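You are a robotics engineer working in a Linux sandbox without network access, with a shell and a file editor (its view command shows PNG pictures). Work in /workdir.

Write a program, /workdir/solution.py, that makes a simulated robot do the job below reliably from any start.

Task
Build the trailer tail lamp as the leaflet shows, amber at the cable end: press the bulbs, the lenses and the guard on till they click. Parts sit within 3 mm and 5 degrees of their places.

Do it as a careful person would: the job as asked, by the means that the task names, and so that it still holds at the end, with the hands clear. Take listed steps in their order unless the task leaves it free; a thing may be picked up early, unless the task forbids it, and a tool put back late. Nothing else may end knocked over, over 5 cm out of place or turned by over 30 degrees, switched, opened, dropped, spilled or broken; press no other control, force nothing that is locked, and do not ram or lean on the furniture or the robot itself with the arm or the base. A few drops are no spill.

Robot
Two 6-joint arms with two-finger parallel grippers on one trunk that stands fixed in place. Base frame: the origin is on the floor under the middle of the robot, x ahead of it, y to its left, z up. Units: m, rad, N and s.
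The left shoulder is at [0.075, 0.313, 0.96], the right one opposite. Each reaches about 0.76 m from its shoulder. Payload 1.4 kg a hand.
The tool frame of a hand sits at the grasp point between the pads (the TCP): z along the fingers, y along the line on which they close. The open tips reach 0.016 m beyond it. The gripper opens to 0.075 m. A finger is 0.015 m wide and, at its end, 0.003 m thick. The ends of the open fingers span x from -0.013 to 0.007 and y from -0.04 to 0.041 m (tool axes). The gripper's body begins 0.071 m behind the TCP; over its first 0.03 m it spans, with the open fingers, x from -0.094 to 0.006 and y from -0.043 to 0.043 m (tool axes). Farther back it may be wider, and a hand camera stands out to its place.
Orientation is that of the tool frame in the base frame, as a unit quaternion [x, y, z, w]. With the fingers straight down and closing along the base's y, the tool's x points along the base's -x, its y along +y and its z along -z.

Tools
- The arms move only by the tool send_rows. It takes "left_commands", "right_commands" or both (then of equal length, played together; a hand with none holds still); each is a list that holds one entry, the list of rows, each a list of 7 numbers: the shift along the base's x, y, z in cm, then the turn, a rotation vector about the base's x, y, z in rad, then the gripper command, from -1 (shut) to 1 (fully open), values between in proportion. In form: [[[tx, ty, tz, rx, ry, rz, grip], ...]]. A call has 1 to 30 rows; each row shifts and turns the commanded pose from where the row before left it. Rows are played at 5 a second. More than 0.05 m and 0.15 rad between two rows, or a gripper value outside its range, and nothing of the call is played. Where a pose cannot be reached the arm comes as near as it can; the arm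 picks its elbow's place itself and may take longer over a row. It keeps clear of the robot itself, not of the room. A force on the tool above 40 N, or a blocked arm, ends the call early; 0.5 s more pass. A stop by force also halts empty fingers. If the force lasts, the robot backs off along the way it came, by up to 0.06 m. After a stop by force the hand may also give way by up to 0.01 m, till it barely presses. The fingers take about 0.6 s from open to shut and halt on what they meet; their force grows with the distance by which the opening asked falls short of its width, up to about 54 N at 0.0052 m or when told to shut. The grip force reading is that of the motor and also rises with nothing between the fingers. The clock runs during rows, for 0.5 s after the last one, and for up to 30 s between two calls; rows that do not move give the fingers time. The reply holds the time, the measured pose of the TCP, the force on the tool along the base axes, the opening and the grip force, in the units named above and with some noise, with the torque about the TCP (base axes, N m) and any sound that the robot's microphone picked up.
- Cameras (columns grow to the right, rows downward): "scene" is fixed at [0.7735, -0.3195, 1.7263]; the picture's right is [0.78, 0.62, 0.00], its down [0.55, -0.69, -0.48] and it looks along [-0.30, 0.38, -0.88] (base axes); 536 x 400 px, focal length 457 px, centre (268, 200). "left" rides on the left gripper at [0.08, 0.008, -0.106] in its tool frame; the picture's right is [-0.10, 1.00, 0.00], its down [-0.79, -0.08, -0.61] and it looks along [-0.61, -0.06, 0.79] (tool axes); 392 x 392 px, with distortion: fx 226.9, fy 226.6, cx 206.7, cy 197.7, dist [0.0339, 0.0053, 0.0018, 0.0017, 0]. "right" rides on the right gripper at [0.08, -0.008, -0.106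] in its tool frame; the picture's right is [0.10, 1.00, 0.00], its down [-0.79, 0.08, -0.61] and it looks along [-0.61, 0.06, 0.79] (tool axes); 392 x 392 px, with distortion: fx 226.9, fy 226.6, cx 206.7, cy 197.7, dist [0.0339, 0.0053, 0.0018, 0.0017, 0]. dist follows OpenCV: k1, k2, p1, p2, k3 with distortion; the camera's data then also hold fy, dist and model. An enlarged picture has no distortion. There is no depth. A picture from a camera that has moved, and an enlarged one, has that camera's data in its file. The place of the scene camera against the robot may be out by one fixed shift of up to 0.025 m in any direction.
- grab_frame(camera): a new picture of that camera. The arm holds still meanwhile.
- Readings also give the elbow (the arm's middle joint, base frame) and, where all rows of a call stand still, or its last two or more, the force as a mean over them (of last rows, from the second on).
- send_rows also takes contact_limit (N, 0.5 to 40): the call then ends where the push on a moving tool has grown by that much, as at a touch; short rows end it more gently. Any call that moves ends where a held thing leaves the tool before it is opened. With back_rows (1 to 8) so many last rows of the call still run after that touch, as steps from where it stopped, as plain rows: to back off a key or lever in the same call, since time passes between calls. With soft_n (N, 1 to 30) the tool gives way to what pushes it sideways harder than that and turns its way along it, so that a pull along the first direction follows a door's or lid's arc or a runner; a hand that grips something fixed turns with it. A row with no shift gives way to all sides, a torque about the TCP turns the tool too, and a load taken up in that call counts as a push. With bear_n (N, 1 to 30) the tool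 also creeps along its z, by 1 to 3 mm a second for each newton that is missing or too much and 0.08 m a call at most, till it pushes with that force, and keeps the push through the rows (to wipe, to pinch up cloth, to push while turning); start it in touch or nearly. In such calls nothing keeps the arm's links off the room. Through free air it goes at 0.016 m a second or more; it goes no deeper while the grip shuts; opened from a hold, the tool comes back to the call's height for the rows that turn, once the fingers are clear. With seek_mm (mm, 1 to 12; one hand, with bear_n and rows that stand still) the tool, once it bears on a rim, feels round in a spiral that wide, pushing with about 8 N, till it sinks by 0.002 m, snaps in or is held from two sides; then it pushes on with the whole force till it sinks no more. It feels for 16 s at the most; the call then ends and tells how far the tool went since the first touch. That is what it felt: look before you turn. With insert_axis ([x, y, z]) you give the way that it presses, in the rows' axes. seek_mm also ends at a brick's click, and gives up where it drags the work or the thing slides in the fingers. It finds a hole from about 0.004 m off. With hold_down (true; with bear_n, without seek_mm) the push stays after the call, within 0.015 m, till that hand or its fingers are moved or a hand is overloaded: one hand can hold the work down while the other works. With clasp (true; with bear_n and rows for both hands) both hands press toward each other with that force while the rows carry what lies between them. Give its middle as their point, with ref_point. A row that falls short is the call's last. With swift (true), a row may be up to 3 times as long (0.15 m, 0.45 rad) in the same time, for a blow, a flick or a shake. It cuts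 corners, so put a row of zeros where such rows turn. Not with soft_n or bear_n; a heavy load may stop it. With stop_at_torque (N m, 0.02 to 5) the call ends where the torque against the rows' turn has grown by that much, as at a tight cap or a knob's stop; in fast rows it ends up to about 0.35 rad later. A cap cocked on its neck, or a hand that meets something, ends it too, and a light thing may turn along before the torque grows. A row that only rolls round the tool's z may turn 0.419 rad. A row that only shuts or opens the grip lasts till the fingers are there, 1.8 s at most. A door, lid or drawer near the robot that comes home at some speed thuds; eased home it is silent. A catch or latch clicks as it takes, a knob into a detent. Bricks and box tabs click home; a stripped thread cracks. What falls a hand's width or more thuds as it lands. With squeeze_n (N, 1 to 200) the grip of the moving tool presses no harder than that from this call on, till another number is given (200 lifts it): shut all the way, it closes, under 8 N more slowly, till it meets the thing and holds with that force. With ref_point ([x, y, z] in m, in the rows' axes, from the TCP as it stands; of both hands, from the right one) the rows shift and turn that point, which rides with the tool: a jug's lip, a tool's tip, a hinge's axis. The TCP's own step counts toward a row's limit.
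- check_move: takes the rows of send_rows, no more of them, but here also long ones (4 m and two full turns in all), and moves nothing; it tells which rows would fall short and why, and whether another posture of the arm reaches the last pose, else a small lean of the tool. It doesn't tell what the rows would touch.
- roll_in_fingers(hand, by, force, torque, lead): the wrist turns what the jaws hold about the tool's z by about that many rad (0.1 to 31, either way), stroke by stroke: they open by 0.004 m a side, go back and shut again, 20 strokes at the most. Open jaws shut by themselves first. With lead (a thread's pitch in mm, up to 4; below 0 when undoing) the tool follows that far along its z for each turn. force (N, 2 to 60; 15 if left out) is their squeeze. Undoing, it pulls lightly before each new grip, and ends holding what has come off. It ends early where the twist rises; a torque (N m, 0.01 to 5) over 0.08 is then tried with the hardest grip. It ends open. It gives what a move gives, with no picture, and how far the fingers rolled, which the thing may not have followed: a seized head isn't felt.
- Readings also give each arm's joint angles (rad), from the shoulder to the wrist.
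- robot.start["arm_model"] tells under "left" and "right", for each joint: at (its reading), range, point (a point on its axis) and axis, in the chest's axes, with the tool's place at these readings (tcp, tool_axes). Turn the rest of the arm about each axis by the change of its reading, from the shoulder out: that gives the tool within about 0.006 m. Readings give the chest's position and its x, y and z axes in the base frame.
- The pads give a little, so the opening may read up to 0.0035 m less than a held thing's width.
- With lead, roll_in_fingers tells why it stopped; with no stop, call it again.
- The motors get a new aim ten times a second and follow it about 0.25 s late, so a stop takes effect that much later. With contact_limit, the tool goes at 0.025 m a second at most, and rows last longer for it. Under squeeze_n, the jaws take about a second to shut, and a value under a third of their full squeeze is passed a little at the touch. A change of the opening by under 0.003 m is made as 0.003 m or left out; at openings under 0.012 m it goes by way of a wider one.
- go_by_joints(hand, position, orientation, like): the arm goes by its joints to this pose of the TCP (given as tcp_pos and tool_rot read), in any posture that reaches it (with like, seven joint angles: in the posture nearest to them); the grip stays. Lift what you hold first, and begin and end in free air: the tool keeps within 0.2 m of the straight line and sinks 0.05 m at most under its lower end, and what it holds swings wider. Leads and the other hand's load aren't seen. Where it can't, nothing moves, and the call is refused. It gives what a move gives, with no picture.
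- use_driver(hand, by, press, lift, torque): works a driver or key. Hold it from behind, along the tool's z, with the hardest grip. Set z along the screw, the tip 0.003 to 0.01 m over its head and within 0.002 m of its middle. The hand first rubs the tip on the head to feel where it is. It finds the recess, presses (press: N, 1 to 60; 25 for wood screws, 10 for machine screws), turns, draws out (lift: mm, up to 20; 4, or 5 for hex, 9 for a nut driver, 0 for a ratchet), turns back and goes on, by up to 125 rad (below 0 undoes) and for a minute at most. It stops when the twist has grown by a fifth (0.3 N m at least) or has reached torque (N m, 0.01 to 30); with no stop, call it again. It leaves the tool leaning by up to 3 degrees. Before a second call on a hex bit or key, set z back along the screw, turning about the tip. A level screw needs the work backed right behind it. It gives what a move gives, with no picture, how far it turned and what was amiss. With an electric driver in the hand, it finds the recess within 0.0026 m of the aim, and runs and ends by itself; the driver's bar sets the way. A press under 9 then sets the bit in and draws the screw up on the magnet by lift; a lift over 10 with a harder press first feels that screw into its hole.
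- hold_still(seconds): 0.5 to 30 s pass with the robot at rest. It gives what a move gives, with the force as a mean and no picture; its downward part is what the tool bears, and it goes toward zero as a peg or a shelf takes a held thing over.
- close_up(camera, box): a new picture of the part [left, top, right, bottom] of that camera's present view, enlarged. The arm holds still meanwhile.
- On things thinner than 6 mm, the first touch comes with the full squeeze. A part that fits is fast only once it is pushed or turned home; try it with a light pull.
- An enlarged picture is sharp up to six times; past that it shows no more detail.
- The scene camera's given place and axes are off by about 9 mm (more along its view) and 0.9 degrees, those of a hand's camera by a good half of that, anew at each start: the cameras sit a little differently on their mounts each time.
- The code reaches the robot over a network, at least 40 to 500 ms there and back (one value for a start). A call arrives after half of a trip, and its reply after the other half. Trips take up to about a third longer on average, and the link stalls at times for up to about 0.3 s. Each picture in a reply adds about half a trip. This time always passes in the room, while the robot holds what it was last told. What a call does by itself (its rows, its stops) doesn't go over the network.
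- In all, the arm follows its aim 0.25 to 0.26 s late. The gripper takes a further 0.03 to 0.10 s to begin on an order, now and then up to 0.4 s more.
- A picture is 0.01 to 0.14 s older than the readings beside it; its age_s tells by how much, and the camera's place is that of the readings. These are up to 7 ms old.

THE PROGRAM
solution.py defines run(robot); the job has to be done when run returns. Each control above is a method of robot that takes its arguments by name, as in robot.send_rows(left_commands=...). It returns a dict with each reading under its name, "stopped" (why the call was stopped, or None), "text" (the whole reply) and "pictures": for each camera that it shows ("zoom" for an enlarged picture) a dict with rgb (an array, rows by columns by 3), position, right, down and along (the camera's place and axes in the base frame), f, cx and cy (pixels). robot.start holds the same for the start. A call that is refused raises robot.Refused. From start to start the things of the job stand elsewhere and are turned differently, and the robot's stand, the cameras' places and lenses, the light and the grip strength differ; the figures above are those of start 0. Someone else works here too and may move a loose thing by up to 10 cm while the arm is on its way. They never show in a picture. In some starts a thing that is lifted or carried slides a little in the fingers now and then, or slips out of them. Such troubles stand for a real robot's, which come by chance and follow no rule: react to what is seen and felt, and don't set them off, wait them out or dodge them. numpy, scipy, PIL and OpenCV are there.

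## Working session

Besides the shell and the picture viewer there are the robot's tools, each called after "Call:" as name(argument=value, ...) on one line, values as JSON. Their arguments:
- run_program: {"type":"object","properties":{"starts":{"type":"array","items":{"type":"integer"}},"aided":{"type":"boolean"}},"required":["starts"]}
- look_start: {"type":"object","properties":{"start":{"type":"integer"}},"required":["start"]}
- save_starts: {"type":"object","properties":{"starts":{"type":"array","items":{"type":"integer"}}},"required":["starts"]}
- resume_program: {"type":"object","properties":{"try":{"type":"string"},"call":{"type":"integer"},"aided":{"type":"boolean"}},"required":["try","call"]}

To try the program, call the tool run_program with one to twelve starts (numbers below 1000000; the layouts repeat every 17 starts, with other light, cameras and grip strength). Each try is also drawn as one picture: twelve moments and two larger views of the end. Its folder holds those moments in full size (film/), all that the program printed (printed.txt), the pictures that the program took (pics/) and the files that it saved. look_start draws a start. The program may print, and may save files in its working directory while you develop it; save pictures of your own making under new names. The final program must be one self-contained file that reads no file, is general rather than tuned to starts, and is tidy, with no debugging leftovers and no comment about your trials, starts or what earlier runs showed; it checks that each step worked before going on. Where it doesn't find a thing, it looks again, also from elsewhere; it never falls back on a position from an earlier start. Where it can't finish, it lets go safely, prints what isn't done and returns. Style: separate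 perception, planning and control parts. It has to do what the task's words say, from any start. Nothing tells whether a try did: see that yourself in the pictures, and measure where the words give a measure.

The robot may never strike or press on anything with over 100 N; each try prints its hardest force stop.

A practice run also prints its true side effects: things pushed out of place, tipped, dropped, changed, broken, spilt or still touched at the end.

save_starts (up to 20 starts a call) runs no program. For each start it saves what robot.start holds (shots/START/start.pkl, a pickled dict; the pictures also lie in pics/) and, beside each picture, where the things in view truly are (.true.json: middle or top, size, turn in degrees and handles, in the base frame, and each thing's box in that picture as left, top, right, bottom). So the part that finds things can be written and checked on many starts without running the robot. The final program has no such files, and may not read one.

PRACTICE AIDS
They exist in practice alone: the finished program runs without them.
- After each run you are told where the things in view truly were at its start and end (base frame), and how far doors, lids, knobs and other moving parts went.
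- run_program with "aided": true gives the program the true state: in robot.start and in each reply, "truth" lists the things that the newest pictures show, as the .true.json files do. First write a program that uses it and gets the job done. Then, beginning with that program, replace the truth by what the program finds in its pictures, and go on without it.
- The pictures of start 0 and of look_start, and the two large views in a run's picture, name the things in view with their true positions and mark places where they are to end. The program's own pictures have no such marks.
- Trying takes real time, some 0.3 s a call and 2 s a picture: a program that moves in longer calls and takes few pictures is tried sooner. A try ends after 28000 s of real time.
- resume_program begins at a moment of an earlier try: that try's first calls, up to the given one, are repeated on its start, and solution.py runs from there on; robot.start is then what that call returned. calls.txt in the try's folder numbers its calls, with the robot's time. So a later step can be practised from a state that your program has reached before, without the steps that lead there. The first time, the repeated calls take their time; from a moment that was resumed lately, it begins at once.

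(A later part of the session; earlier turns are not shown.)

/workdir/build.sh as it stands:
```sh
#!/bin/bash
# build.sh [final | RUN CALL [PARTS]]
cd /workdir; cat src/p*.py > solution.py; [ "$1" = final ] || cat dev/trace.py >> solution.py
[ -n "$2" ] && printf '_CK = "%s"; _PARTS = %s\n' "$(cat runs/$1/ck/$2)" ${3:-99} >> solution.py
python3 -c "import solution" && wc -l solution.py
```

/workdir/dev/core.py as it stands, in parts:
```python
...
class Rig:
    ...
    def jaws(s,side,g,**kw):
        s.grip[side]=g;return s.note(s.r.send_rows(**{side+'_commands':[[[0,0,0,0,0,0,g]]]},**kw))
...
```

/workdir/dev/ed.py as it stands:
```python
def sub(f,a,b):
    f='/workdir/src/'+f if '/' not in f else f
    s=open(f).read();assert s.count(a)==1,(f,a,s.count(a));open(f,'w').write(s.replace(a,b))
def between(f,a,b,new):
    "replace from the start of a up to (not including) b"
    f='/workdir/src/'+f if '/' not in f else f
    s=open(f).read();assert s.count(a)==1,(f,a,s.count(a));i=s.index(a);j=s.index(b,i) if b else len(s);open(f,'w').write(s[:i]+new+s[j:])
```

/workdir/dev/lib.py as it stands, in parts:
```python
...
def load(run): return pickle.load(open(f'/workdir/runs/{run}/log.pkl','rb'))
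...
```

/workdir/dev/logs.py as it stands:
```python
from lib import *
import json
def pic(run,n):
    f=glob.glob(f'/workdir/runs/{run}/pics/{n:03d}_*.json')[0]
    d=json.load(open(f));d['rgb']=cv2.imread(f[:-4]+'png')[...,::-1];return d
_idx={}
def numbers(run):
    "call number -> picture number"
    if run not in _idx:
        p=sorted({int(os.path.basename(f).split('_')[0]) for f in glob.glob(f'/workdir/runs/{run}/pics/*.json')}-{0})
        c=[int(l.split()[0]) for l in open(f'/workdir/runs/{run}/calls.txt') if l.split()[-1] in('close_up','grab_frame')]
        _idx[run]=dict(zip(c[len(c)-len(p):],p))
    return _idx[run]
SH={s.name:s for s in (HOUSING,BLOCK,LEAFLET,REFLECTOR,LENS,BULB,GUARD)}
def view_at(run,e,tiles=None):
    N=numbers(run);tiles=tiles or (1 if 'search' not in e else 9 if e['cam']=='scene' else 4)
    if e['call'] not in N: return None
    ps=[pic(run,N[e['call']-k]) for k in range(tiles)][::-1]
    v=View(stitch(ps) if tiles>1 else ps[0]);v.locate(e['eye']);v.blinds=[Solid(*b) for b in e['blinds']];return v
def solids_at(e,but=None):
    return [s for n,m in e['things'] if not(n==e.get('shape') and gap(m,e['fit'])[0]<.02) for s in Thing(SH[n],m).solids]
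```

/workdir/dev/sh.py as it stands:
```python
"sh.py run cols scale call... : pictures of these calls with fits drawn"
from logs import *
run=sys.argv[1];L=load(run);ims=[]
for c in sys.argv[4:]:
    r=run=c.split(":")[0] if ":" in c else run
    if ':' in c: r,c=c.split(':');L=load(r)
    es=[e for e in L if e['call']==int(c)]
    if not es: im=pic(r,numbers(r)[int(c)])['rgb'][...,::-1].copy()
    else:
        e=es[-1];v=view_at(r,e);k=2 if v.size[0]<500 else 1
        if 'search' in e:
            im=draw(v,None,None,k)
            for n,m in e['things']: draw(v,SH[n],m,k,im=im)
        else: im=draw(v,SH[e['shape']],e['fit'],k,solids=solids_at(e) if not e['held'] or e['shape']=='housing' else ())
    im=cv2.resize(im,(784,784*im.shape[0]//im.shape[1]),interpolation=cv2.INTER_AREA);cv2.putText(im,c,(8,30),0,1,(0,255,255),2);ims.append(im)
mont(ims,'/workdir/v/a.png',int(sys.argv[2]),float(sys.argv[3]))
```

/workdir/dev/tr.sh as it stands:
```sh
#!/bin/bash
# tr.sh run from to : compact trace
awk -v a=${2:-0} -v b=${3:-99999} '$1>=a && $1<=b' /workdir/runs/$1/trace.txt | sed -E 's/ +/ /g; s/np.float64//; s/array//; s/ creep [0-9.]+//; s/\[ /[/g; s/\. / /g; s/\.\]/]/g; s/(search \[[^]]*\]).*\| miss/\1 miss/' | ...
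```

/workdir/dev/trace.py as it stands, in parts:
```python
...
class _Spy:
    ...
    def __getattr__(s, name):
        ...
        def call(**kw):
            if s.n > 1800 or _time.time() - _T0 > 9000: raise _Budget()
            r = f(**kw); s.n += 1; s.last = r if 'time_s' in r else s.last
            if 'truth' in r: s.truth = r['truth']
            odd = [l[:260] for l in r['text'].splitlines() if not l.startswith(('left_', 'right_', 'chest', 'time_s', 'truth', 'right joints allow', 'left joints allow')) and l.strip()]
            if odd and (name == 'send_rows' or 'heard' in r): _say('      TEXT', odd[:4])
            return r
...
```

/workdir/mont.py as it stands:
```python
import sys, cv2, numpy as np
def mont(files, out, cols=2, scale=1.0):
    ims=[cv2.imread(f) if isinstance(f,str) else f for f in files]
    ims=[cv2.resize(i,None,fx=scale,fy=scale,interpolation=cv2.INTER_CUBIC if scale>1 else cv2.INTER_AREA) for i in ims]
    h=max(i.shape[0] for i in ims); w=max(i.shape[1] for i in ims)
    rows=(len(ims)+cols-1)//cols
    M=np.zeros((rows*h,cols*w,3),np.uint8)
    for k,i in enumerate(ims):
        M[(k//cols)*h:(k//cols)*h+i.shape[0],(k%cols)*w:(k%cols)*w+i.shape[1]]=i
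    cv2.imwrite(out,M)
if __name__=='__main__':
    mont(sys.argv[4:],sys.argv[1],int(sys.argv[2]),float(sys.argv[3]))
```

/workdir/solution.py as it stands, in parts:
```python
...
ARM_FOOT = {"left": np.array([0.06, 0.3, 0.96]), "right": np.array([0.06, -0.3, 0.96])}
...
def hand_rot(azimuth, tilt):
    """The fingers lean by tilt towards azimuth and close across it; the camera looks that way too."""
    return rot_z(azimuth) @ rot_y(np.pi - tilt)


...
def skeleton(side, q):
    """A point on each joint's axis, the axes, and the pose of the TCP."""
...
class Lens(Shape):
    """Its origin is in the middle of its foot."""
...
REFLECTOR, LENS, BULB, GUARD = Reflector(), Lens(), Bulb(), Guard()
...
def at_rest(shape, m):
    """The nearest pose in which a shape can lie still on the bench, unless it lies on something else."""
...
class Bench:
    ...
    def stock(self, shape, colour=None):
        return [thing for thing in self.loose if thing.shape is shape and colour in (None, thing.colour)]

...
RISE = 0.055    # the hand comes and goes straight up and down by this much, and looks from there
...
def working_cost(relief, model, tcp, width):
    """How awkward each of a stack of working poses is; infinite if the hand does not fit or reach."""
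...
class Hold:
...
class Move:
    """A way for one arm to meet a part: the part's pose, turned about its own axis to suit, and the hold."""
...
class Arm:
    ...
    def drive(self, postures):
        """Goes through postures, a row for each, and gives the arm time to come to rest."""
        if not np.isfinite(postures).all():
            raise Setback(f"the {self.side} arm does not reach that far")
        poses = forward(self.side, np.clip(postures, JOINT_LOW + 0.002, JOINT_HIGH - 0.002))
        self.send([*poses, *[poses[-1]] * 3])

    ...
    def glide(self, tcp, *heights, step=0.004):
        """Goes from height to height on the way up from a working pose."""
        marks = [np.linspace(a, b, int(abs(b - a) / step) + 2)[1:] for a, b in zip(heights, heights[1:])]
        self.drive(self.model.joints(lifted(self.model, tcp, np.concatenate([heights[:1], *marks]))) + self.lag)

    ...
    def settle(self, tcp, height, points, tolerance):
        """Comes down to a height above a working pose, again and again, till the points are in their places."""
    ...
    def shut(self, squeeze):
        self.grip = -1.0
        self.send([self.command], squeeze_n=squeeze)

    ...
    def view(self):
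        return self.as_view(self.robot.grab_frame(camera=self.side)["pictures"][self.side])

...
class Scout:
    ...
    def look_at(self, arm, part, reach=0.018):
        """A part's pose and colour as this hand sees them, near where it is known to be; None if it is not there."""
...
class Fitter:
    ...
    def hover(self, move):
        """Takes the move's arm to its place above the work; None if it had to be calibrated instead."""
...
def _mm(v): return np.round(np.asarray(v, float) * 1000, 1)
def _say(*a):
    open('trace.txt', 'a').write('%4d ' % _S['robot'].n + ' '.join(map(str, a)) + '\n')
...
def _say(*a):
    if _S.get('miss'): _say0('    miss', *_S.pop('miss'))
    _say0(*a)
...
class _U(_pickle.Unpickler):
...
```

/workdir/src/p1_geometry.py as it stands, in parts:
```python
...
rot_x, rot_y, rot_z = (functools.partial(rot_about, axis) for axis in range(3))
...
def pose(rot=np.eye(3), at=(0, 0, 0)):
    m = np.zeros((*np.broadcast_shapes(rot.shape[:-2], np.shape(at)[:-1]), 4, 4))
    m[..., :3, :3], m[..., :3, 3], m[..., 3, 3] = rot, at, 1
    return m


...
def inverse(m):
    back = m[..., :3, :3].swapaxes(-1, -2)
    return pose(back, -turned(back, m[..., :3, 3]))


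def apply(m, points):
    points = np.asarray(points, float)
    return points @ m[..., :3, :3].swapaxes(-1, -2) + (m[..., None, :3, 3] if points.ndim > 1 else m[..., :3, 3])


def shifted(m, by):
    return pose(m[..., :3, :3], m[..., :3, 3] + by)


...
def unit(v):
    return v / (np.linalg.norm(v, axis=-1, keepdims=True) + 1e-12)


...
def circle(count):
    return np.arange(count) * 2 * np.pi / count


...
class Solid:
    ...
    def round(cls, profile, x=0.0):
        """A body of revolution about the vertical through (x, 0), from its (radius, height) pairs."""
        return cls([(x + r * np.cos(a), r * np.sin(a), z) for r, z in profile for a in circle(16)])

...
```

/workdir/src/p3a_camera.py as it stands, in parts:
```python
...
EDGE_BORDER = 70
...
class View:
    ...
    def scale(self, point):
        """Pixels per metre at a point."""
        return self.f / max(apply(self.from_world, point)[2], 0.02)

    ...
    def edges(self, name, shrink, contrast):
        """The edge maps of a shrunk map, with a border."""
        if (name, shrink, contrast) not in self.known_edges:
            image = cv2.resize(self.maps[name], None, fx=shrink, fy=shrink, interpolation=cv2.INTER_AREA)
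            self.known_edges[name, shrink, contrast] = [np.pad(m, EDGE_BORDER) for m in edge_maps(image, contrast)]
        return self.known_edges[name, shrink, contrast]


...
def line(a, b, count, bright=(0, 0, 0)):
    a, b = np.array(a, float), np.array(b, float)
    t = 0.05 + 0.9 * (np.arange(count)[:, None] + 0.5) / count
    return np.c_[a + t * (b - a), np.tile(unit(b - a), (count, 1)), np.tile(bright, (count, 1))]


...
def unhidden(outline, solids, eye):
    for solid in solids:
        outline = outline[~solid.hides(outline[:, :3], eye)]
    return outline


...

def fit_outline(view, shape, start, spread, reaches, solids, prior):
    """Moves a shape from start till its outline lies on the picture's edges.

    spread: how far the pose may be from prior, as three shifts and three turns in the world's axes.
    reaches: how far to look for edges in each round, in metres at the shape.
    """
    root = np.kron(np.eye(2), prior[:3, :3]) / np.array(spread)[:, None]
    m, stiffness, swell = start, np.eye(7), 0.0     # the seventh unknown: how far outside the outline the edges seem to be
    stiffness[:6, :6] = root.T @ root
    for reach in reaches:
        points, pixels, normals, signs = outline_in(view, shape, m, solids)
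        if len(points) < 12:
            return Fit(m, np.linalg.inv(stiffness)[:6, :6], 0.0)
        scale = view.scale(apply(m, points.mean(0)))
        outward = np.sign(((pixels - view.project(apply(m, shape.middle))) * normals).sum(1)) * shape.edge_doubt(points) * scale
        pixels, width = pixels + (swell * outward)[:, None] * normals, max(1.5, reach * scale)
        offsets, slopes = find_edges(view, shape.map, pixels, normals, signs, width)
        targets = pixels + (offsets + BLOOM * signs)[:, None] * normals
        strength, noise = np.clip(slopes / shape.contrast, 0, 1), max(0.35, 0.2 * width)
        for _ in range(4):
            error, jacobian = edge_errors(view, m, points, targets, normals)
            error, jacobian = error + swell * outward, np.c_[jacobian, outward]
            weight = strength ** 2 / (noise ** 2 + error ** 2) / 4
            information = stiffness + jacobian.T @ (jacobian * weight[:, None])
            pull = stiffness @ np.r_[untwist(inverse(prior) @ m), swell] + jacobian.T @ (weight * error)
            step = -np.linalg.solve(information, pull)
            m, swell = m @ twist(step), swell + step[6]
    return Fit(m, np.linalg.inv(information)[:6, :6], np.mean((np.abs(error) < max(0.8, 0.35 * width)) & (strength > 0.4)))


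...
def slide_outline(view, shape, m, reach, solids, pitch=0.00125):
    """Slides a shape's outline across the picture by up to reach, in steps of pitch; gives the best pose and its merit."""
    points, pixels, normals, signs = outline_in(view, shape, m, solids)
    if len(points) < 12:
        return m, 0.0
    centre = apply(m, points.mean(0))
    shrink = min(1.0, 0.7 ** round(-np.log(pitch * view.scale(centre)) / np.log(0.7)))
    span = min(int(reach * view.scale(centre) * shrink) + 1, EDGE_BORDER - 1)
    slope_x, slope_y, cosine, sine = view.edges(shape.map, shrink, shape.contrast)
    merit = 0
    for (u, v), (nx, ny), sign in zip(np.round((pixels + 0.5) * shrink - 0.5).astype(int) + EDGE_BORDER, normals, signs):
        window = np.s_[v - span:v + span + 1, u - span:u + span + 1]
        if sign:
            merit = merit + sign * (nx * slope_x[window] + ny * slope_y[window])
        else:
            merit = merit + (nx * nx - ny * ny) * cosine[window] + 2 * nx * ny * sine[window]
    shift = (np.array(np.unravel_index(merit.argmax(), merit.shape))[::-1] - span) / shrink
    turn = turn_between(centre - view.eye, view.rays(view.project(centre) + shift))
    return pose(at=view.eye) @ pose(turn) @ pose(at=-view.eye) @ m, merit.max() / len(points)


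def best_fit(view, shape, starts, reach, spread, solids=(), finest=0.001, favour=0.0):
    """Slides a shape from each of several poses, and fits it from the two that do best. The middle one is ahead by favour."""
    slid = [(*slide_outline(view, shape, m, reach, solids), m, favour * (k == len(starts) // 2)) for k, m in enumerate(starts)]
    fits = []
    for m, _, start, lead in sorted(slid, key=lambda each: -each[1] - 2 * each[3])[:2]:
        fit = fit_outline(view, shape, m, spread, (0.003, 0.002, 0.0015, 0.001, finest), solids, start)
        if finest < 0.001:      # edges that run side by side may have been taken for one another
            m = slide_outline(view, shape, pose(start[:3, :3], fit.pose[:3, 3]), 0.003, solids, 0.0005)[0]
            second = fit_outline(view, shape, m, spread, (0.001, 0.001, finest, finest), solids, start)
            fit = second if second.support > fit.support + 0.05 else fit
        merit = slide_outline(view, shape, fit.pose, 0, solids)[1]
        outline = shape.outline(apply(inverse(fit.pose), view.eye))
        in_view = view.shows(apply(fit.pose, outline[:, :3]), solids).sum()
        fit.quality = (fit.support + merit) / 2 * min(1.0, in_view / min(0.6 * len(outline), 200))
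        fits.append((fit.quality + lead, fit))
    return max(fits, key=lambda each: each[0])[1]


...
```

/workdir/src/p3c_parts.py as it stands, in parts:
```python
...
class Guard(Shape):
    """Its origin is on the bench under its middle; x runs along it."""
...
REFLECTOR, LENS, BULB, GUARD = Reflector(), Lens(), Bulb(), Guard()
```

```bash
cd /workdir; W=200 dev/tr.sh 030_start48 360 389;W=200 dev/tr.sh 030_start48 487 566;  W=150 dev/tr.sh 030_start49 406 462; cd dev; python3 sh.py 030_start48 3 0.6 548 565 030_start49:416 431 461 483
```

```text
 371 miss 1.8/3.9 2.2/0.4 1.1/-0.3 0.9/0.0 0.8/-0.3 |
 371 TEXT ['stops so far: 1, the hardest at 40 N', 'stopped in row 4 (left hand): the force on the tool passed its limit at 40 N (the readings are from after the stop); the commanded pose is now the m
 371 !!! SETBACK the left arm was stopped: stopped in row 4 (left hand): the force on the tool passed its limit at 40 N (the readings are from after the stop); the commanded pose is now the measured o
 371 PRESS left cost 0.5 tilt 29 az -14 at [529 29 786] w 0
 372 TEXT ['stops so far: 1, the hardest at 40 N']
 373 fit housing sup 0.69 q 0.30 [-0 -0.7 -0.8] [-4 3 5]
 374 TEXT ['stops so far: 1, the hardest at 40 N']
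 374 shut 0.0
 375 TEXT ['stops so far: 1, the hardest at 40 N']
 376 miss 6.2/22.4
 376 TEXT ['stops so far: 1, the hardest at 40 N']
 377 miss 1.5/-0.3
 377 TEXT ['stops so far: 1, the hardest at 40 N']
 378 miss 2.4/-3.0
 378 TEXT ['stops so far: 1, the hardest at 40 N']
 379 miss 1.1/1.5
 379 TEXT ['stops so far: 1, the hardest at 40 N']
 380 miss 1.4/2.7
 380 TEXT ['stops so far: 1, the hardest at 40 N']
 381 miss 0.4/0.6 |
 381 TEXT ['stops so far: 1, the hardest at 40 N']
 382 TEXT ['stops so far: 1, the hardest at 40 N']
 383 TEXT ['stops so far: 1, the hardest at 40 N']
 384 TEXT ['stops so far: 1, the hardest at 40 N']
 385 TEXT ['stops so far: 1, the hardest at 40 N']
 386 TEXT ['stops so far: 1, the hardest at 40 N']
 387 TEXT ['heard: snap', 'stops so far: 1, the hardest at 40 N']
 388 TEXT ['stops so far: 1, the hardest at 40 N']
 388 push 1.4,-0.4,-1.7(-0,1,5) 0.8,-0.6,-2.3(-1,2,8) 0.9,-0.4,-3.0(-2,2,11) 0.4,-0.1,-3.5(0,-0,14) 0.1,0.2,-4.2(-1,-0,17) -0.6,0.5,-4.8(-5,3,18) 2.7,0.2,-1.2(-2,1,5)
 389 TEXT ['stops so far: 1, the hardest at 40 N']
 389 === FIT lens amber -0.102 t=883
 389 FETCH right cost 0.6 tilt 42 az 75 at [597 -138 740] w 56
 487 TEXT ['stops so far: 1, the hardest at 40 N']
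 487 === FIT lens red 0.034 t=1129
 487 FETCH right cost 1.8 tilt 56 az 28 at [729 -148 740] w 56
 488 TEXT ['stops so far: 1, the hardest at 40 N']
 489 TEXT ['stops so far: 1, the hardest at 40 N']
 490 TEXT ['stops so far: 1, the hardest at 40 N']
 491 TEXT ['stops so far: 1, the hardest at 40 N']
 492 TEXT ['stops so far: 1, the hardest at 40 N']
 493 fit lens sup 0.67 q 0.79 [2.1 -2.4 2 ] [0 -8 14]
 494 TEXT ['stops so far: 1, the hardest at 40 N']
 495 miss 3.1/10.0
 495 TEXT ['stops so far: 1, the hardest at 40 N']
 496 miss 0.6/-3.6
 496 TEXT ['stops so far: 1, the hardest at 40 N']
 497 miss 0.7/-1.5 |
 497 fit lens sup 0.79 q 0.86 [-0.8 -0 2.5] [-12 8 -50]
 498 miss v
 498 TEXT ['stops so far: 1, the hardest at 40 N']
 499 miss 3.0/-0.8 3.0/-0.8
 499 TEXT ['stops so far: 1, the hardest at 40 N']
 499 !!! SETBACK the fingers missed the lens
 499 FETCH right cost 1.8 tilt 55 az -8 at [730 -150 740] w 56
 500 TEXT ['stops so far: 1, the hardest at 40 N']
 501 TEXT ['stops so far: 1, the hardest at 40 N']
 502 fit lens sup 0.75 q 0.83 [1 -1.7 1.8] [-6 2 -37]
 503 TEXT ['stops so far: 1, the hardest at 40 N']
 504 miss 2.9/7.6
 504 TEXT ['stops so far: 1, the hardest at 40 N']
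 505 miss 1.4/-2.9
 505 TEXT ['stops so far: 1, the hardest at 40 N']
 506 miss 1.8/-1.0
 506 TEXT ['stops so far: 1, the hardest at 40 N']
 507 miss 0.9/0.9 |
 507 fit lens sup 0.75 q 0.84 [0.3 -0 2.2] [-9 -6 -23]
 508 miss v
 508 TEXT ['stops so far: 1, the hardest at 40 N']
 509 miss 2.5/-4.1 2.5/-4.1
 509 TEXT ['stops so far: 1, the hardest at 40 N']
 510 TEXT ['stops so far: 1, the hardest at 40 N']
 510 shut 55.2
 511 TEXT ['stops so far: 1, the hardest at 40 N']
 512 fit lens sup 0.88 q 0.92 [-1.8 -1.9 1.5] [-7 -17 2]
 512 in hand [0 0 0 0 0 0]
 512 PUT right cost 2.5 tilt 54 az 86 at [486 81 765] w 56
 513 TEXT ['stops so far: 1, the hardest at 40 N']
 514 TEXT ['stops so far: 1, the hardest at 40 N']
 515 fit housing sup 0.73 q 0.48 [-1.4 0 -0.6] [-0 0 0]
 516 fit lens sup 0.77 q 0.85 [0 -0.2 0.3] [14 -11 -7]
 516 fit lens sup 0.79 q 0.86 [-0 -0.4 0.3] [16 -9 -39]
 516 in hand [0 0 0 0 0 0]
 517 TEXT ['stops so far: 1, the hardest at 40 N']
 518 miss 0.8/2.3
 518 TEXT ['stops so far: 1, the hardest at 40 N']
 519 miss 0.6/-0.5 |
 519 fit lens sup 0.80 q 0.83 [-0.3 -0.8 -0.2] [-12 3 -4]
 519 in hand [0 0 0 0 0 0]
 520 miss v
 520 TEXT ['stops so far: 1, the hardest at 40 N']
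 521 miss 2.1/1.4
 521 TEXT ['stops so far: 1, the hardest at 40 N']
 522 miss 2.7/0.5 2.7/0.5
 522 fit lens sup 0.81 q 0.53 [0 -0.9 -0.3] [-11 -5 -3]
 522 in hand [0 0 0 0 0 0]
 523 miss 2.7/0.5
 523 TEXT ['stops so far: 1, the hardest at 40 N']
 524 miss 3.1/0.6 3.1/0.6
 524 TEXT ['stops so far: 1, the hardest at 40 N']
 525 TEXT ['stops so far: 1, the hardest at 40 N']
 525 PRESS left cost 0.3 tilt 18 az -49 at [484 82 762] w 0
 526 TEXT ['stops so far: 1, the hardest at 40 N']
 527 TEXT ['stops so far: 1, the hardest at 40 N']
 528 TEXT ['stops so far: 1, the hardest at 40 N']
 529 TEXT ['stops so far: 1, the hardest at 40 N']
 530 fit housing sup 0.82 q 0.53 [1.1 -0.8 0.1] [8 -0 -2]
 531 TEXT ['stops so far: 1, the hardest at 40 N']
 531 shut 0.0
 532 TEXT ['stops so far: 1, the hardest at 40 N']
 533 miss 2.3/6.4
 533 TEXT ['stops so far: 1, the hardest at 40 N']
 534 miss 1.2/-0.4
 534 TEXT ['stops so far: 1, the hardest at 40 N']
 535 miss 1.8/-0.3
 535 TEXT ['stops so far: 1, the hardest at 40 N']
 536 miss 0.2/-1.9 |
 536 TEXT ['stops so far: 1, the hardest at 40 N']
 537 TEXT ['stops so far: 1, the hardest at 40 N']
 538 TEXT ['stops so far: 1, the hardest at 40 N']
 539 TEXT ['stops so far: 1, the hardest at 40 N']
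 540 TEXT ['stops so far: 1, the hardest at 40 N']
 541 TEXT ['stops so far: 1, the hardest at 40 N']
 542 TEXT ['stops so far: 1, the hardest at 40 N']
 543 TEXT ['heard: snap', 'stops so far: 1, the hardest at 40 N']
 544 TEXT ['stops so far: 1, the hardest at 40 N']
 544 push 0.7,-0.1,-1.2(-2,1,6) 0.5,-0.1,-1.7(4,-2,8) 0.1,-0.1,-2.0(-4,3,10) 0.0,0.4,-2.3(-1,1,12) -0.4,0.5,-2.7(-1,1,16) 0.0,-0.1,-3.2(-4,2,16) -1.0,0.8,-4.3(-3,2,20) 0.8,-0.4,-1.9(1,1,3)
 545 TEXT ['stops so far: 1, the hardest at 40 N']
 545 === FIT lens clear 0.102 t=1272
 545 FETCH left cost 10.5 tilt 61 az -37 at [713 58 740] w 54
 546 TEXT ['stops so far: 1, the hardest at 40 N']
 547 TEXT ['stops so far: 1, the hardest at 40 N']
 548 fit lens sup 0.35 q 0.40 [15.1 -1.5 9.8] [7 7 -11]
 548 !!! LOST lens [712.6 58.5 740 ]
 549 TEXT ['stops so far: 1, the hardest at 40 N']
 553 search [705 48 760] miss [] cpu 3
 553 FETCH right cost 15.3 tilt 63 az 41 at [715 64 740] w 54
 554 TEXT ['stops so far: 1, the hardest at 40 N']
 555 TEXT ['stops so far: 1, the hardest at 40 N']
 556 TEXT ['stops so far: 1, the hardest at 40 N']
 557 TEXT ['stops so far: 1, the hardest at 40 N']
 558 TEXT ['stops so far: 1, the hardest at 40 N']
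 559 fit lens sup 0.83 q 0.74 [-1.7 -8.3 1.2] [-15 12 2]
 559 FETCH left cost 11.8 tilt 64 az -38 at [713 56 740] w 54
 560 TEXT ['stops so far: 1, the hardest at 40 N']
 561 TEXT ['stops so far: 1, the hardest at 40 N']
 562 TEXT ['stops so far: 1, the hardest at 40 N']
 563 TEXT ['stops so far: 1, the hardest at 40 N']
 564 TEXT ['stops so far: 1, the hardest at 40 N']
 565 fit lens sup 0.31 q 0.35 [7.1 3.5 9.3] [3 1 4]
 565 !!! LOST lens [712.9 55.7 740 ]
 566 TEXT ['stops so far: 1, the hardest at 40 N']
 406 === FIT bulb clear 0.102 t=1085
 406 FETCH left cost 7.9 tilt -14 az 0 at [184 64 752] w 40
 410 fit bulb sup 0.95 q 0.92 [-1 -0 -0.2] [2 0 -4]
 416 miss 3.4/-0.1 1.1/-0.9 1.1/0.2 1.1/-0.4 1.2/-0.8 |
 416 fit bulb sup 0.16 q 0.17 [20.2 9.5 0.1] [0 -0 -43]
 416 !!! LOST bulb [183.3 63.6 752 ]
 422 search [247 43 760] miss [] cpu 5
 422 FETCH left cost 7.9 tilt -14 az 1 at [185 62 752] w 40
 426 fit bulb sup 0.96 q 0.92 [-1.5 1.6 -0.3] [3 0 -14]
 431 miss 2.2/-1.6 1.5/-1.0 1.6/-0.7 0.4/0.5 |
 431 fit bulb sup 0.17 q 0.16 [18.8 8.4 -0 ] [0 -0 -63]
 431 !!! LOST bulb [183.2 63.8 752 ]
 439 search [247 43 760] miss ['bulbclear'] cpu 7
 444 search [195 82 760] miss ['bulbclear'] cpu 6
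 452 search [239 84 760] miss [] cpu 6
 452 FETCH left cost 7.9 tilt -14 az 0 at [184 63 752] w 40
 456 fit bulb sup 0.96 q 0.92 [-1 0.6 -0.1] [2 -0 -2]
 461 miss 4.7/-1.6 3.3/1.0 1.0/0.9 0.9/0.2 |
 461 fit bulb sup 0.28 q 0.26 [0.7 -0.3 -0 ] [0 -0 -105]
 461 !!! LOST bulb [183.4 63.8 752 ]
```

View /workdir/v/a.png

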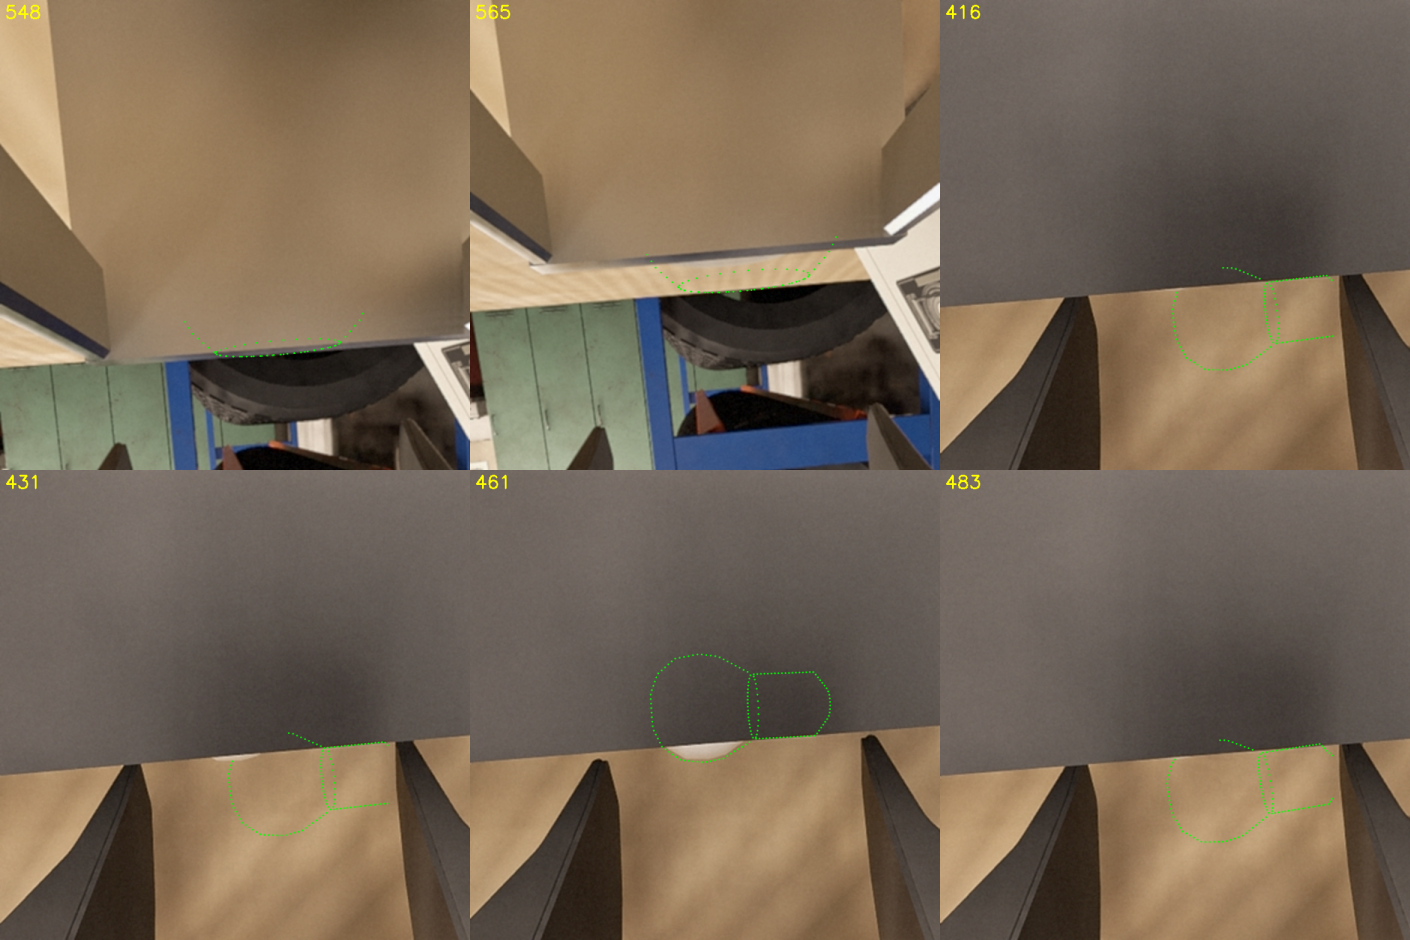

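```bash
cd /workdir; sed -i "s/'truth', 'right joints allow'/'truth', 'stops so far', 'right joints allow'/" dev/trace.py; sed -i 's/| uniq | cut/| grep -v "TEXT ..stops so far[^,]*, the hardest at [0-9]* N..$" | uniq | cut/' dev/tr.sh; W=250 dev/tr.sh 030_start48 331 371; grep -E "^ *37[01] " runs/030_start48/calls.txt
```

```text
 331 === FIT bulb clear 0.102 t=759
 331 FETCH left cost 1.2 tilt -28 az 66 at [208 163 752] w 24
 334 fit bulb sup 0.95 q 0.88 [0.3 -0.3 -0.5] [-1 1 -3]
 337 miss 1.6/1.9 0.6/-0.8 |
 337 fit bulb sup 0.95 q 0.90 [-0.2 0.4 -0.4] [-0 -0 1]
 340 miss v 2.1/-1.3 2.1/-1.3
 340 shut 22.8
 342 fit bulb sup 0.96 q 0.88 [-3.7 1.6 0.9] [-8 -2 41]
 342 in hand [-1.1 -0.4 1.7 -34.5 -10.9 25.6]
 342 PUT left cost 0.0 tilt 50 az -19 at [529 29 794] w 24
 345 fit housing sup 0.76 q 0.16 [-2.2 0.6 1.2] [12 14 1]
 346 fit bulb sup 0.89 q 0.88 [0.3 -0.1 -0 ] [-0 8 -2]
 346 in hand [-1.1 -0.4 1.7 -34.5 -10.9 25.6]
 348 miss 0.5/1.3 |
 348 fit bulb sup 0.88 q 0.86 [0 -0 -0] [0 5 -1]
 348 in hand [-1.1 -0.4 1.7 -34.5 -10.9 25.6]
 353 miss v 0.2/1.6 0.5/1.5 0.9/1.4 0.9/1.2
 353 fit bulb sup 0.83 q 0.69 [-0.5 0.2 0.1] [5 10 -1]
 353 in hand [-1.1 -0.4 1.7 -34.5 -10.9 25.6]
 356 miss 0.9/1.2 0.8/0.0 0.8/0.0
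 356 PRESS left cost 0.5 tilt 29 az -49 at [527 30 786] w 0
 358 fit housing sup 0.77 q 0.27 [2.4 -0.6 0.4] [7 3 -6]
 359 shut 0.0
 371 miss 1.8/3.9 2.2/0.4 1.1/-0.3 0.9/0.0 0.8/-0.3 |
 371 TEXT ['stops so far: 1, the hardest at 40 N', 'stopped in row 4 (left hand): the force on the tool passed its limit at 40 N (the readings are from after the stop); the commanded pose is now the measured one']
 371 !!! SETBACK the left arm was stopped: stopped in row 4 (left hand): the force on the tool passed its limit at 40 N (the readings are from after the stop); the commanded pose is now the measured one
 371 PRESS left cost 0.5 tilt 29 az -14 at [529 29 786] w 0
370 842.3 s send_rows
371 843.6 s send_rows
```

```bash
cd /workdir; cat src/p1_geometry.py | sed -n 1,143p | grep -E "^def |^class |^    def |^[A-Z_]+ ?[=,]"; cat > dev/exp_drag.py <<'E'

def _resume(robot):
    fitter, robot.start, robot.n = _U(_io.BytesIO(_zlib.decompress(_b64.b64decode(_CK)))).load(); _S['scout'] = scout = fitter.scout
    bench, planner = fitter.bench, fitter.planner
    part = bench.stock(LENS, 'red')[0]
    arm = scout.arms['right']
    for rep in range(3):
        relief = planner.relief(but=[part])
        best = None
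        for tilt, roll, over in itertools.product((55, 62, 68, 72, 76), (-1, 1), (0.012, 0.006, 0)):
            r = hand_rot(0, np.radians(tilt)) @ rot_z(roll * np.pi / 2)
            tip = np.array([-0.003, -0.003 * np.sign(r[2, 1]), 0.016])
            h = Hold(pose(r, (over, 0, Lens.HEIGHT)) @ pose(at=-tip), 0, 0, 200 * (0.012 - over))
            ps = part.pose @ pose(rot_z(circle(72)))
            c = working_cost(relief, arm.model, ps @ h.tcp, np.zeros(72)) + h.cost
            if best is None or c.min() < best[0].cost: best = Move(c.min(), 'right', ps[c.argmin()], h), tip, (tilt, roll, over)
        move, tip, what = best
        _say('DRAG', what, move.cost, _mm(part.pose[:3, 3]), arm.model.joints(move.tcp))
        fitter.hover(move); arm.shut(40)
        seen = scout.look_at(arm, part)
        tcp = seen.pose @ inverse(part.pose) @ move.tcp if seen else move.tcp
        if seen: part.pose = at_rest(LENS, seen.pose)
        if not np.isfinite(arm.model.joints(tcp)).all(): continue
        arm.settle(tcp, 0.014, [tip], 0.002)
        arm.view()
        arm.glide(tcp, 0.014, -0.003, step=0.003)
        joints, axes, read = skeleton(arm.side, arm.q)
        shares = np.cross(axes, apply(read, tip) - joints) / arm.STIFFNESS[:, None]
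        bias = arm.lag + shares @ (0, 0, -3.0)
        def rep_(): _say('   at', _mm(apply(arm.tcp, tip) - apply(tcp, tip)), arm.force)
        rep_()
        arm.drive([arm.model.joints(tcp) + bias]); rep_()
        shift = 0.05 * unit((ARM_FOOT['right'] - part.middle) * (1, 1, 0))
        for k in range(4):
            arm.drive(arm.model.joints(shifted(tcp, np.outer(np.linspace(k / 4, (k + 1) / 4, 5), shift))) + bias); rep_()
        arm.view()
        moved = (apply(arm.tcp, tip) - apply(tcp, tip)) * (1, 1, 0)
        arm.glide(shifted(tcp, shift), 0, RISE)
        part.pose = shifted(part.pose, moved)
        seen = scout.look_at(arm, part, 0.03)
        robot.close_up(camera='scene', box=[300, 150, 536, 330])
        if seen: _say('now', _mm(seen.pose[:3, 3]))
        break
E
./build.sh 030_start36 543; cat dev/exp_drag.py >> solution.py
```

```text
UP = np.array([0.0, 0.0, 1.0])
BENCH_Z = 0.74
def rot_about(axis, angle):
def rot_exp(vector):
def rot_log(matrix):
def pose(rot=np.eye(3), at=(0, 0, 0)):
def turned(rot, vector):
def inverse(m):
def apply(m, points):
def shifted(m, by):
def twist(x):
def untwist(m):
def blend(a, b, t):
def gap(a, b):
def unit(v):
CORNERS = unit(np.array(list(itertools.product((-1.0, 0.0, 1.0), repeat=3))))
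def angle_between(a, b):
def turn_between(a, b):
def heading(v):
def circle(count):
def on_bench(x, y, yaw=0.0):
def flat_distance(a, b):
class Solid:
    def __init__(self, points, planes=None):
    def box(cls, xs, ys, zs):
    def round(cls, profile, x=0.0):
    def placed(self, m):
    def distance(self, points):
    def holds(self, point, margin):
    def hides(self, points, eye):
2230 solution.py
```

Call:
resume_program(try="030_start36", call=543)

```text
start 36: the program ran to its end; ended at 1322 s after 18 calls; force stops 0; side effects: none; picture: runs/031_start36/film.png
truly, at the start (base frame, m): tail lamp housing middle [0.462, 0.031, 0.757], turned -39.0 degrees; reflector middle [0.498, 0.253, 0.751], turned -170.0 degrees; reflector middle [0.27, 0.227, 0.751], turned 33.0 degrees; reflector middle [0.403, 0.344, 0.751], turned 153.0 degrees; reflector middle [0.205, 0.407, 0.751], turned 121.0 degrees; amber bulb middle [0.346, -0.14, 0.75], turned -71.0 degrees; amber lens middle [0.665, -0.339, 0.763], turned 102.0 degrees; clear bulb middle [0.244, -0.031, 0.75], turned -76.0 degrees; red lens middle [0.792, -0.136, 0.763], turned 136.0 degrees; clear bulb middle [0.512, -0.184, 0.75], turned 163.0 degrees; red lens middle [0.64, -0.14, 0.763], turned -73.0 degrees; clear bulb middle [0.405, -0.033, 0.75], turned 37.0 degrees; white lens middle [0.701, 0.052, 0.763], turned -4.0 degrees; stone guard middle [0.545, 0.098, 0.771], turned -45.0 degrees; leaflet middle [0.72, 0.272, 0.873], turned -40.0 degrees
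truly, at the end (base frame, m): tail lamp housing middle [0.454, 0.044, 0.757], turned -38.0 degrees; reflector middle [0.497, 0.011, 0.769], turned 89.0 degrees; reflector middle [0.443, 0.053, 0.769], turned 60.0 degrees; reflector middle [0.389, 0.094, 0.769], turned -178.0 degrees; amber lens middle [0.389, 0.094, 0.785], turned 143.0 degrees; clear bulb middle [0.497, 0.011, 0.778], turned 158.0 degrees; red lens middle [0.757, -0.145, 0.763], turned 136.0 degrees; clear bulb middle [0.443, 0.053, 0.778], turned 157.0 degrees; red lens middle [0.443, 0.053, 0.785], turned -87.0 degrees; clear bulb middle [0.551, -0.031, 0.778], turned -170.0 degrees; white lens middle [0.701, 0.052, 0.763], turned -4.0 degrees; stone guard middle [0.559, 0.037, 0.771], turned -45.0 degrees; silicone lube can middle [1.146, -0.056, 0.844], turned -36.0 degrees; leaflet middle [0.72, 0.272, 0.873], turned -40.0 degrees
```

```bash
cd /workdir; W=200 dev/tr.sh 031_start36; cd dev; python3 - <<'E'
from logs import *
fs=sorted(glob.glob('/workdir/runs/031_start36/pics/*.png'))[-5:]
mont([cv2.resize(cv2.imread(f),(500,500)) for f in fs],'/workdir/v/a.png',3,.8)
E
```

```text
 543 DRAG (68, -1, 0.012) 0.0 [762.4 -138.3 740 ] [0.291 1.47 0.736 -0.311 0.019 -1.567]
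 548 shut 0.4
 549 fit lens sup 0.74 q 0.82 [1.3 -1 -1.8] [4 -11 -13]
 552 miss 0.5/-1.2(-9,-2,3N) |
 552 at [2.8 1.1 2.8] [-8.5 -2.7 4 ]
 553 at [2.3 0.4 0.4] [1.3 0.8 2.3]
 554 at [-6.1 -4.2 -1.8] [8.3 2.5 -0.4]
 555 at [-17.6 -6.7 -1.9] [7 2.2 0 ]
 556 at [-28.3 -9.5 -2 ] [7.7 1.9 -0.3]
 557 at [-39.8 -12.3 -2 ] [6.8 2 -0.8]
 560 fit lens sup 0.81 q 0.87 [4 3.7 -1.1] [9 -1 -41]
 561 now [727.8 -147.9 738.9]
 561 END t=1322 cpu=2
```

```bash
cd /workdir/dev; cat ed.py; grep -n "def hides" -A14 ../src/p1_geometry.py; grep -n "def find_housing" -B4 ../src/p3d_bench.py; cat > e1.py <<'E'
from ed import *
# ---- perception
f='p3a_camera.py'
sub(f,'''def fit_outline(view, shape, start, spread, reaches, solids, prior):
    """Moves a shape from start till its outline lies on the picture's edges.

    spread: how far the pose may be from prior, as three shifts and three turns in the world's axes.
    reaches: how far to look for edges in each round, in metres at the shape.
    """
    root = np.kron(np.eye(2), prior[:3, :3]) / np.array(spread)[:, None]
''','''def fit_outline(view, shape, start, spread, reaches, solids, prior, jaws=None):
    """Moves a shape from start till its outline lies on the picture's edges.

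    spread: how far the pose may be from prior, as three shifts and three turns in the axes of the world or the jaws.
    reaches: how far to look for edges in each round, in metres at the shape.
    """
    root = np.kron(np.eye(2), (prior if jaws is None else inverse(jaws) @ prior)[:3, :3]) / np.array(spread)[:, None]
''')
sub(f,'''    """Slides a shape's outline across the picture by up to reach, in steps of pitch; gives the best pose and its merit."""''',
'''    """Slides a shape's outline along the picture's axes by up to reach, in steps of pitch; gives the best pose and its merit."""''')
sub(f,'''    span = min(int(reach * view.scale(centre) * shrink) + 1, EDGE_BORDER - 1)
''','''    span = np.minimum(np.broadcast_to(reach, 2) * view.scale(centre) * shrink + 1, EDGE_BORDER - 1).astype(int)
''')
sub(f,'window = np.s_[v - span:v + span + 1, u - span:u + span + 1]','window = np.s_[v - span[1]:v + span[1] + 1, u - span[0]:u + span[0] + 1]')
between(f,'def best_fit(','        merit = slide_outline(view, shape, fit.pose, 0','''def best_fit(view, shape, starts, reach, spread, solids=(), finest=0.001, favour=0.0, jaws=None):
    """Slides a shape from each of several poses, and fits it from the two that do best. The middle one is ahead by favour.

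    jaws: the pose of the fingers, if they hold it. It cannot then be off towards either of them.
    """
    ways = np.array([jaws is None, 1.0])
    slid = [(*slide_outline(view, shape, m, reach * ways, solids), m, favour * (k == len(starts) // 2))
            for k, m in enumerate(starts)]
    fits = []
    for m, _, start, lead in sorted(slid, key=lambda each: -each[1] - 2 * each[3])[:2]:
        fit = fit_outline(view, shape, m, spread, (0.003, 0.002, 0.0015, 0.001, finest), solids, start, jaws)
        if finest < 0.001:      # edges that run side by side may have been taken for one another
            m = slide_outline(view, shape, pose(start[:3, :3], fit.pose[:3, 3]), 0.003 * ways, solids, 0.0005)[0]
            second = fit_outline(view, shape, m, spread, (0.001, 0.001, finest, finest), solids, start, jaws)
            fit = second if second.support > fit.support + 0.05 else fit
''')
E
python3 e1.py; sed -n '/^def best_fit/,/^def match_plan/p' ../src/p3a_camera.py | tail -14; cat t42.py | head -40
```

```text
def sub(f,a,b):
    f='/workdir/src/'+f if '/' not in f else f
    s=open(f).read();assert s.count(a)==1,(f,a,s.count(a));open(f,'w').write(s.replace(a,b))
def between(f,a,b,new):
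    "replace from the start of a up to (not including) b"
    f='/workdir/src/'+f if '/' not in f else f
    s=open(f).read();assert s.count(a)==1,(f,a,s.count(a));i=s.index(a);j=s.index(b,i) if b else len(s);open(f,'w').write(s[:i]+new+s[j:])
135:    def hides(self, points, eye):
136-        """Which points the body hides from the eye."""
137-        length = np.linalg.norm(eye - points, axis=1)
138-        slope = (eye - points) @ self.planes[:, :3].T / length[:, None]
139-        slope[np.abs(slope) < 1e-9] = 1e-9
140-        t = -(points @ self.planes[:, :3].T + self.planes[:, 3]) / slope
141-        enter, leave = np.where(slope < 0, t, -9).max(1), np.where(slope > 0, t, 9).min(1)
142-        return (leave > np.maximum(enter, 0) + 0.0015) & (enter < length)
143-
39-    red, green, blue = paint_at(view, apply(m, shape.middle + 0.55 * shape.RADIUS * CORNERS))
40-    return "clear" if red - blue < 0.9 else "red" if green - blue < 0.35 * (red - blue) else "amber"
41-
42-
43:def find_housing(view, centre, radius, mounted=(), hints=()):
        fit = fit_outline(view, shape, m, spread, (0.003, 0.002, 0.0015, 0.001, finest), solids, start, jaws)
        if finest < 0.001:      # edges that run side by side may have been taken for one another
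            m = slide_outline(view, shape, pose(start[:3, :3], fit.pose[:3, 3]), 0.003 * ways, solids, 0.0005)[0]
            second = fit_outline(view, shape, m, spread, (0.001, 0.001, finest, finest), solids, start, jaws)
            fit = second if second.support > fit.support + 0.05 else fit
        merit = slide_outline(view, shape, fit.pose, 0, solids)[1]
        outline = shape.outline(apply(inverse(fit.pose), view.eye))
        in_view = view.shows(apply(fit.pose, outline[:, :3]), solids).sum()
        fit.quality = (fit.support + merit) / 2 * min(1.0, in_view / min(0.6 * len(outline), 200))
        fits.append((fit.quality + lead, fit))
    return max(fits, key=lambda each: each[0])[1]


def match_plan(view, plan, centre, radius, yaws, count, solids=()):
from t40 import *
name=sys.argv[1];shape=SH[name]
for run in sys.argv[2:]:
  o=[]
  for e in load(run):
    if e.get('shape')!=name or len(e['starts'])<2 or e['support']<.4 or e['call']>300 and run>'027': continue
    v=view_at(run,e);k=len(e['starts'])//2;m=e['starts'][k];S=solids_at(e)
    f=best_fit(v,shape,[m],e['reach'],e['spread'],S,e['finest']);g=best_fit(v,shape,np.delete(e['starts'],k,0),e['reach'],e['spread'],S,e['finest'])
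    d=lambda p:np.degrees(angle_between(m[:3,2],p[:3,2]))
    if g.quality>f.quality-.01 and d(g.pose)>5 or d(f.pose)>4: o.append('%d%s v%.0f %.2f(%.0f) %.2f(%.0f);'%(e['call'],'H'*e['held'],np.degrees(angle_between(m[:3,2],v.eye-m[:3,3])),f.quality,d(f.pose),g.quality,d(g.pose)))
  print(run,*o)
```

```bash
cd /workdir/dev; export OMP_NUM_THREADS=1; head -12 lib.py; cat > t51.py <<'E'
from logs import *
import sys
def outline2(self, eye, nr=20, nc=14, nl=10):
    top = self.HEIGHT - 0.0003
    edges = [line((-0.143, y, top), (0.143, y, top), nr) for y in (-0.022, -0.019, 0.019, 0.022)]
    edges += [line((x + dx, -0.019, top), (x + dx, 0.019, top), nc) for x in (-0.068, 0, 0.068) for dx in (-0.003, 0.003)]
    for x in (-self.END, self.END):
        near = x + 0.0025 * np.sign(eye[0] - x)
        edges += [line((x + dx, -0.022, top), (x + dx, 0.022, top), 8) for dx in (-0.0025, 0.0025)]
        edges += [line((near, y, 0), (near, y, 0.052), nl) for y in (-0.022, 0.022)]
        edges.append(line((near, -0.022, 0), (near, 0.022, 0), 6))
    return unhidden(np.concatenate(edges), self.solids, eye)
if len(sys.argv)>1 and sys.argv[1]=='new': Guard.outline=lambda s,e:outline2(s,e,28,14,10)
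def centred(m,tcp): return shifted(m,-apply(inverse(tcp)@m,GUARD.middle)[1]*tcp[:3,1])
for run in sorted(os.path.basename(p) for p in glob.glob('/workdir/runs/0[23][08]_*')):
    if run<'028': continue
    es={e['call']:e for e in load(run)[::-1] if e.get('shape')=='guard' and e['held']}
    rel=None;o=[]
    for c in sorted(es)[:9]:
        e=es[c];v=view_at(run,e);tcp=e['tcp'];S=solids_at(e)
        exp=centred(e['starts'][0] if rel is None else tcp@rel,tcp)
        f=best_fit(v,GUARD,[exp],0,[.0015,.0007,.0015,.015,.03,.015],S,.0007,0,tcp);tag=''
        if f.support<.8:
            st=tcp@pose(rot_y(np.linspace(-.3,.3,5)))@inverse(tcp)@exp
            g=best_fit(v,GUARD,st,.008,[.003,.0007,.003,.015,.06,.015],S,.0007,.1,tcp)
            if g.support>f.support+.12:f=g;tag='*'
        r=inverse(tcp)@f.pose
        if rel is None: r0=r
        rel=r
        feet=apply(r,GUARD.feet)-apply(r0,GUARD.feet)
        o.append('%d%s %.2f y%.1f %s'%(c,tag,f.support,1000*apply(r,GUARD.middle)[1],(feet*1000).round(1).ravel()[[0,2,3,5]]))
    if o: print(run,*o,sep='\n  ')
E
python3 t51.py > /tmp/a; python3 t51.py new > /tmp/b; paste /tmp/a /tmp/b | column -t -s$'\t' | cut -c1-120
```

```text
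import glob,pickle,sys,os,time
for _f in sorted(glob.glob('/workdir/src/p*.py')): exec(compile(open(_f).read(),_f,'exec'))
np.set_printoptions(precision=4,suppress=True,linewidth=170)
def thing(truth,name): return [t for t in truth if name in t['name']]
def true_housing(truth):
    h=thing(truth,'housing')[0];return on_bench(*h['centre'][:2],np.radians(h['yaw']))@pose(at=[.02,0,0])
def draw(view,shape,m,k=2,col=(0,255,0),im=None,solids=()):
    if im is None: im=cv2.resize((255*(view.rgb[...,::-1]/255.)**.8).astype(np.uint8),None,fx=k,fy=k,interpolation=cv2.INTER_CUBIC)
    if shape is not None:
        for u in outline_in(view,shape,m,solids)[1]: cv2.circle(im,tuple(np.round(((u+.5)*k-.5)*16).astype(int)),14,col,-1,cv2.LINE_AA,4)
    return im
sys.path.insert(0,'/workdir')bash: column: command not found
```

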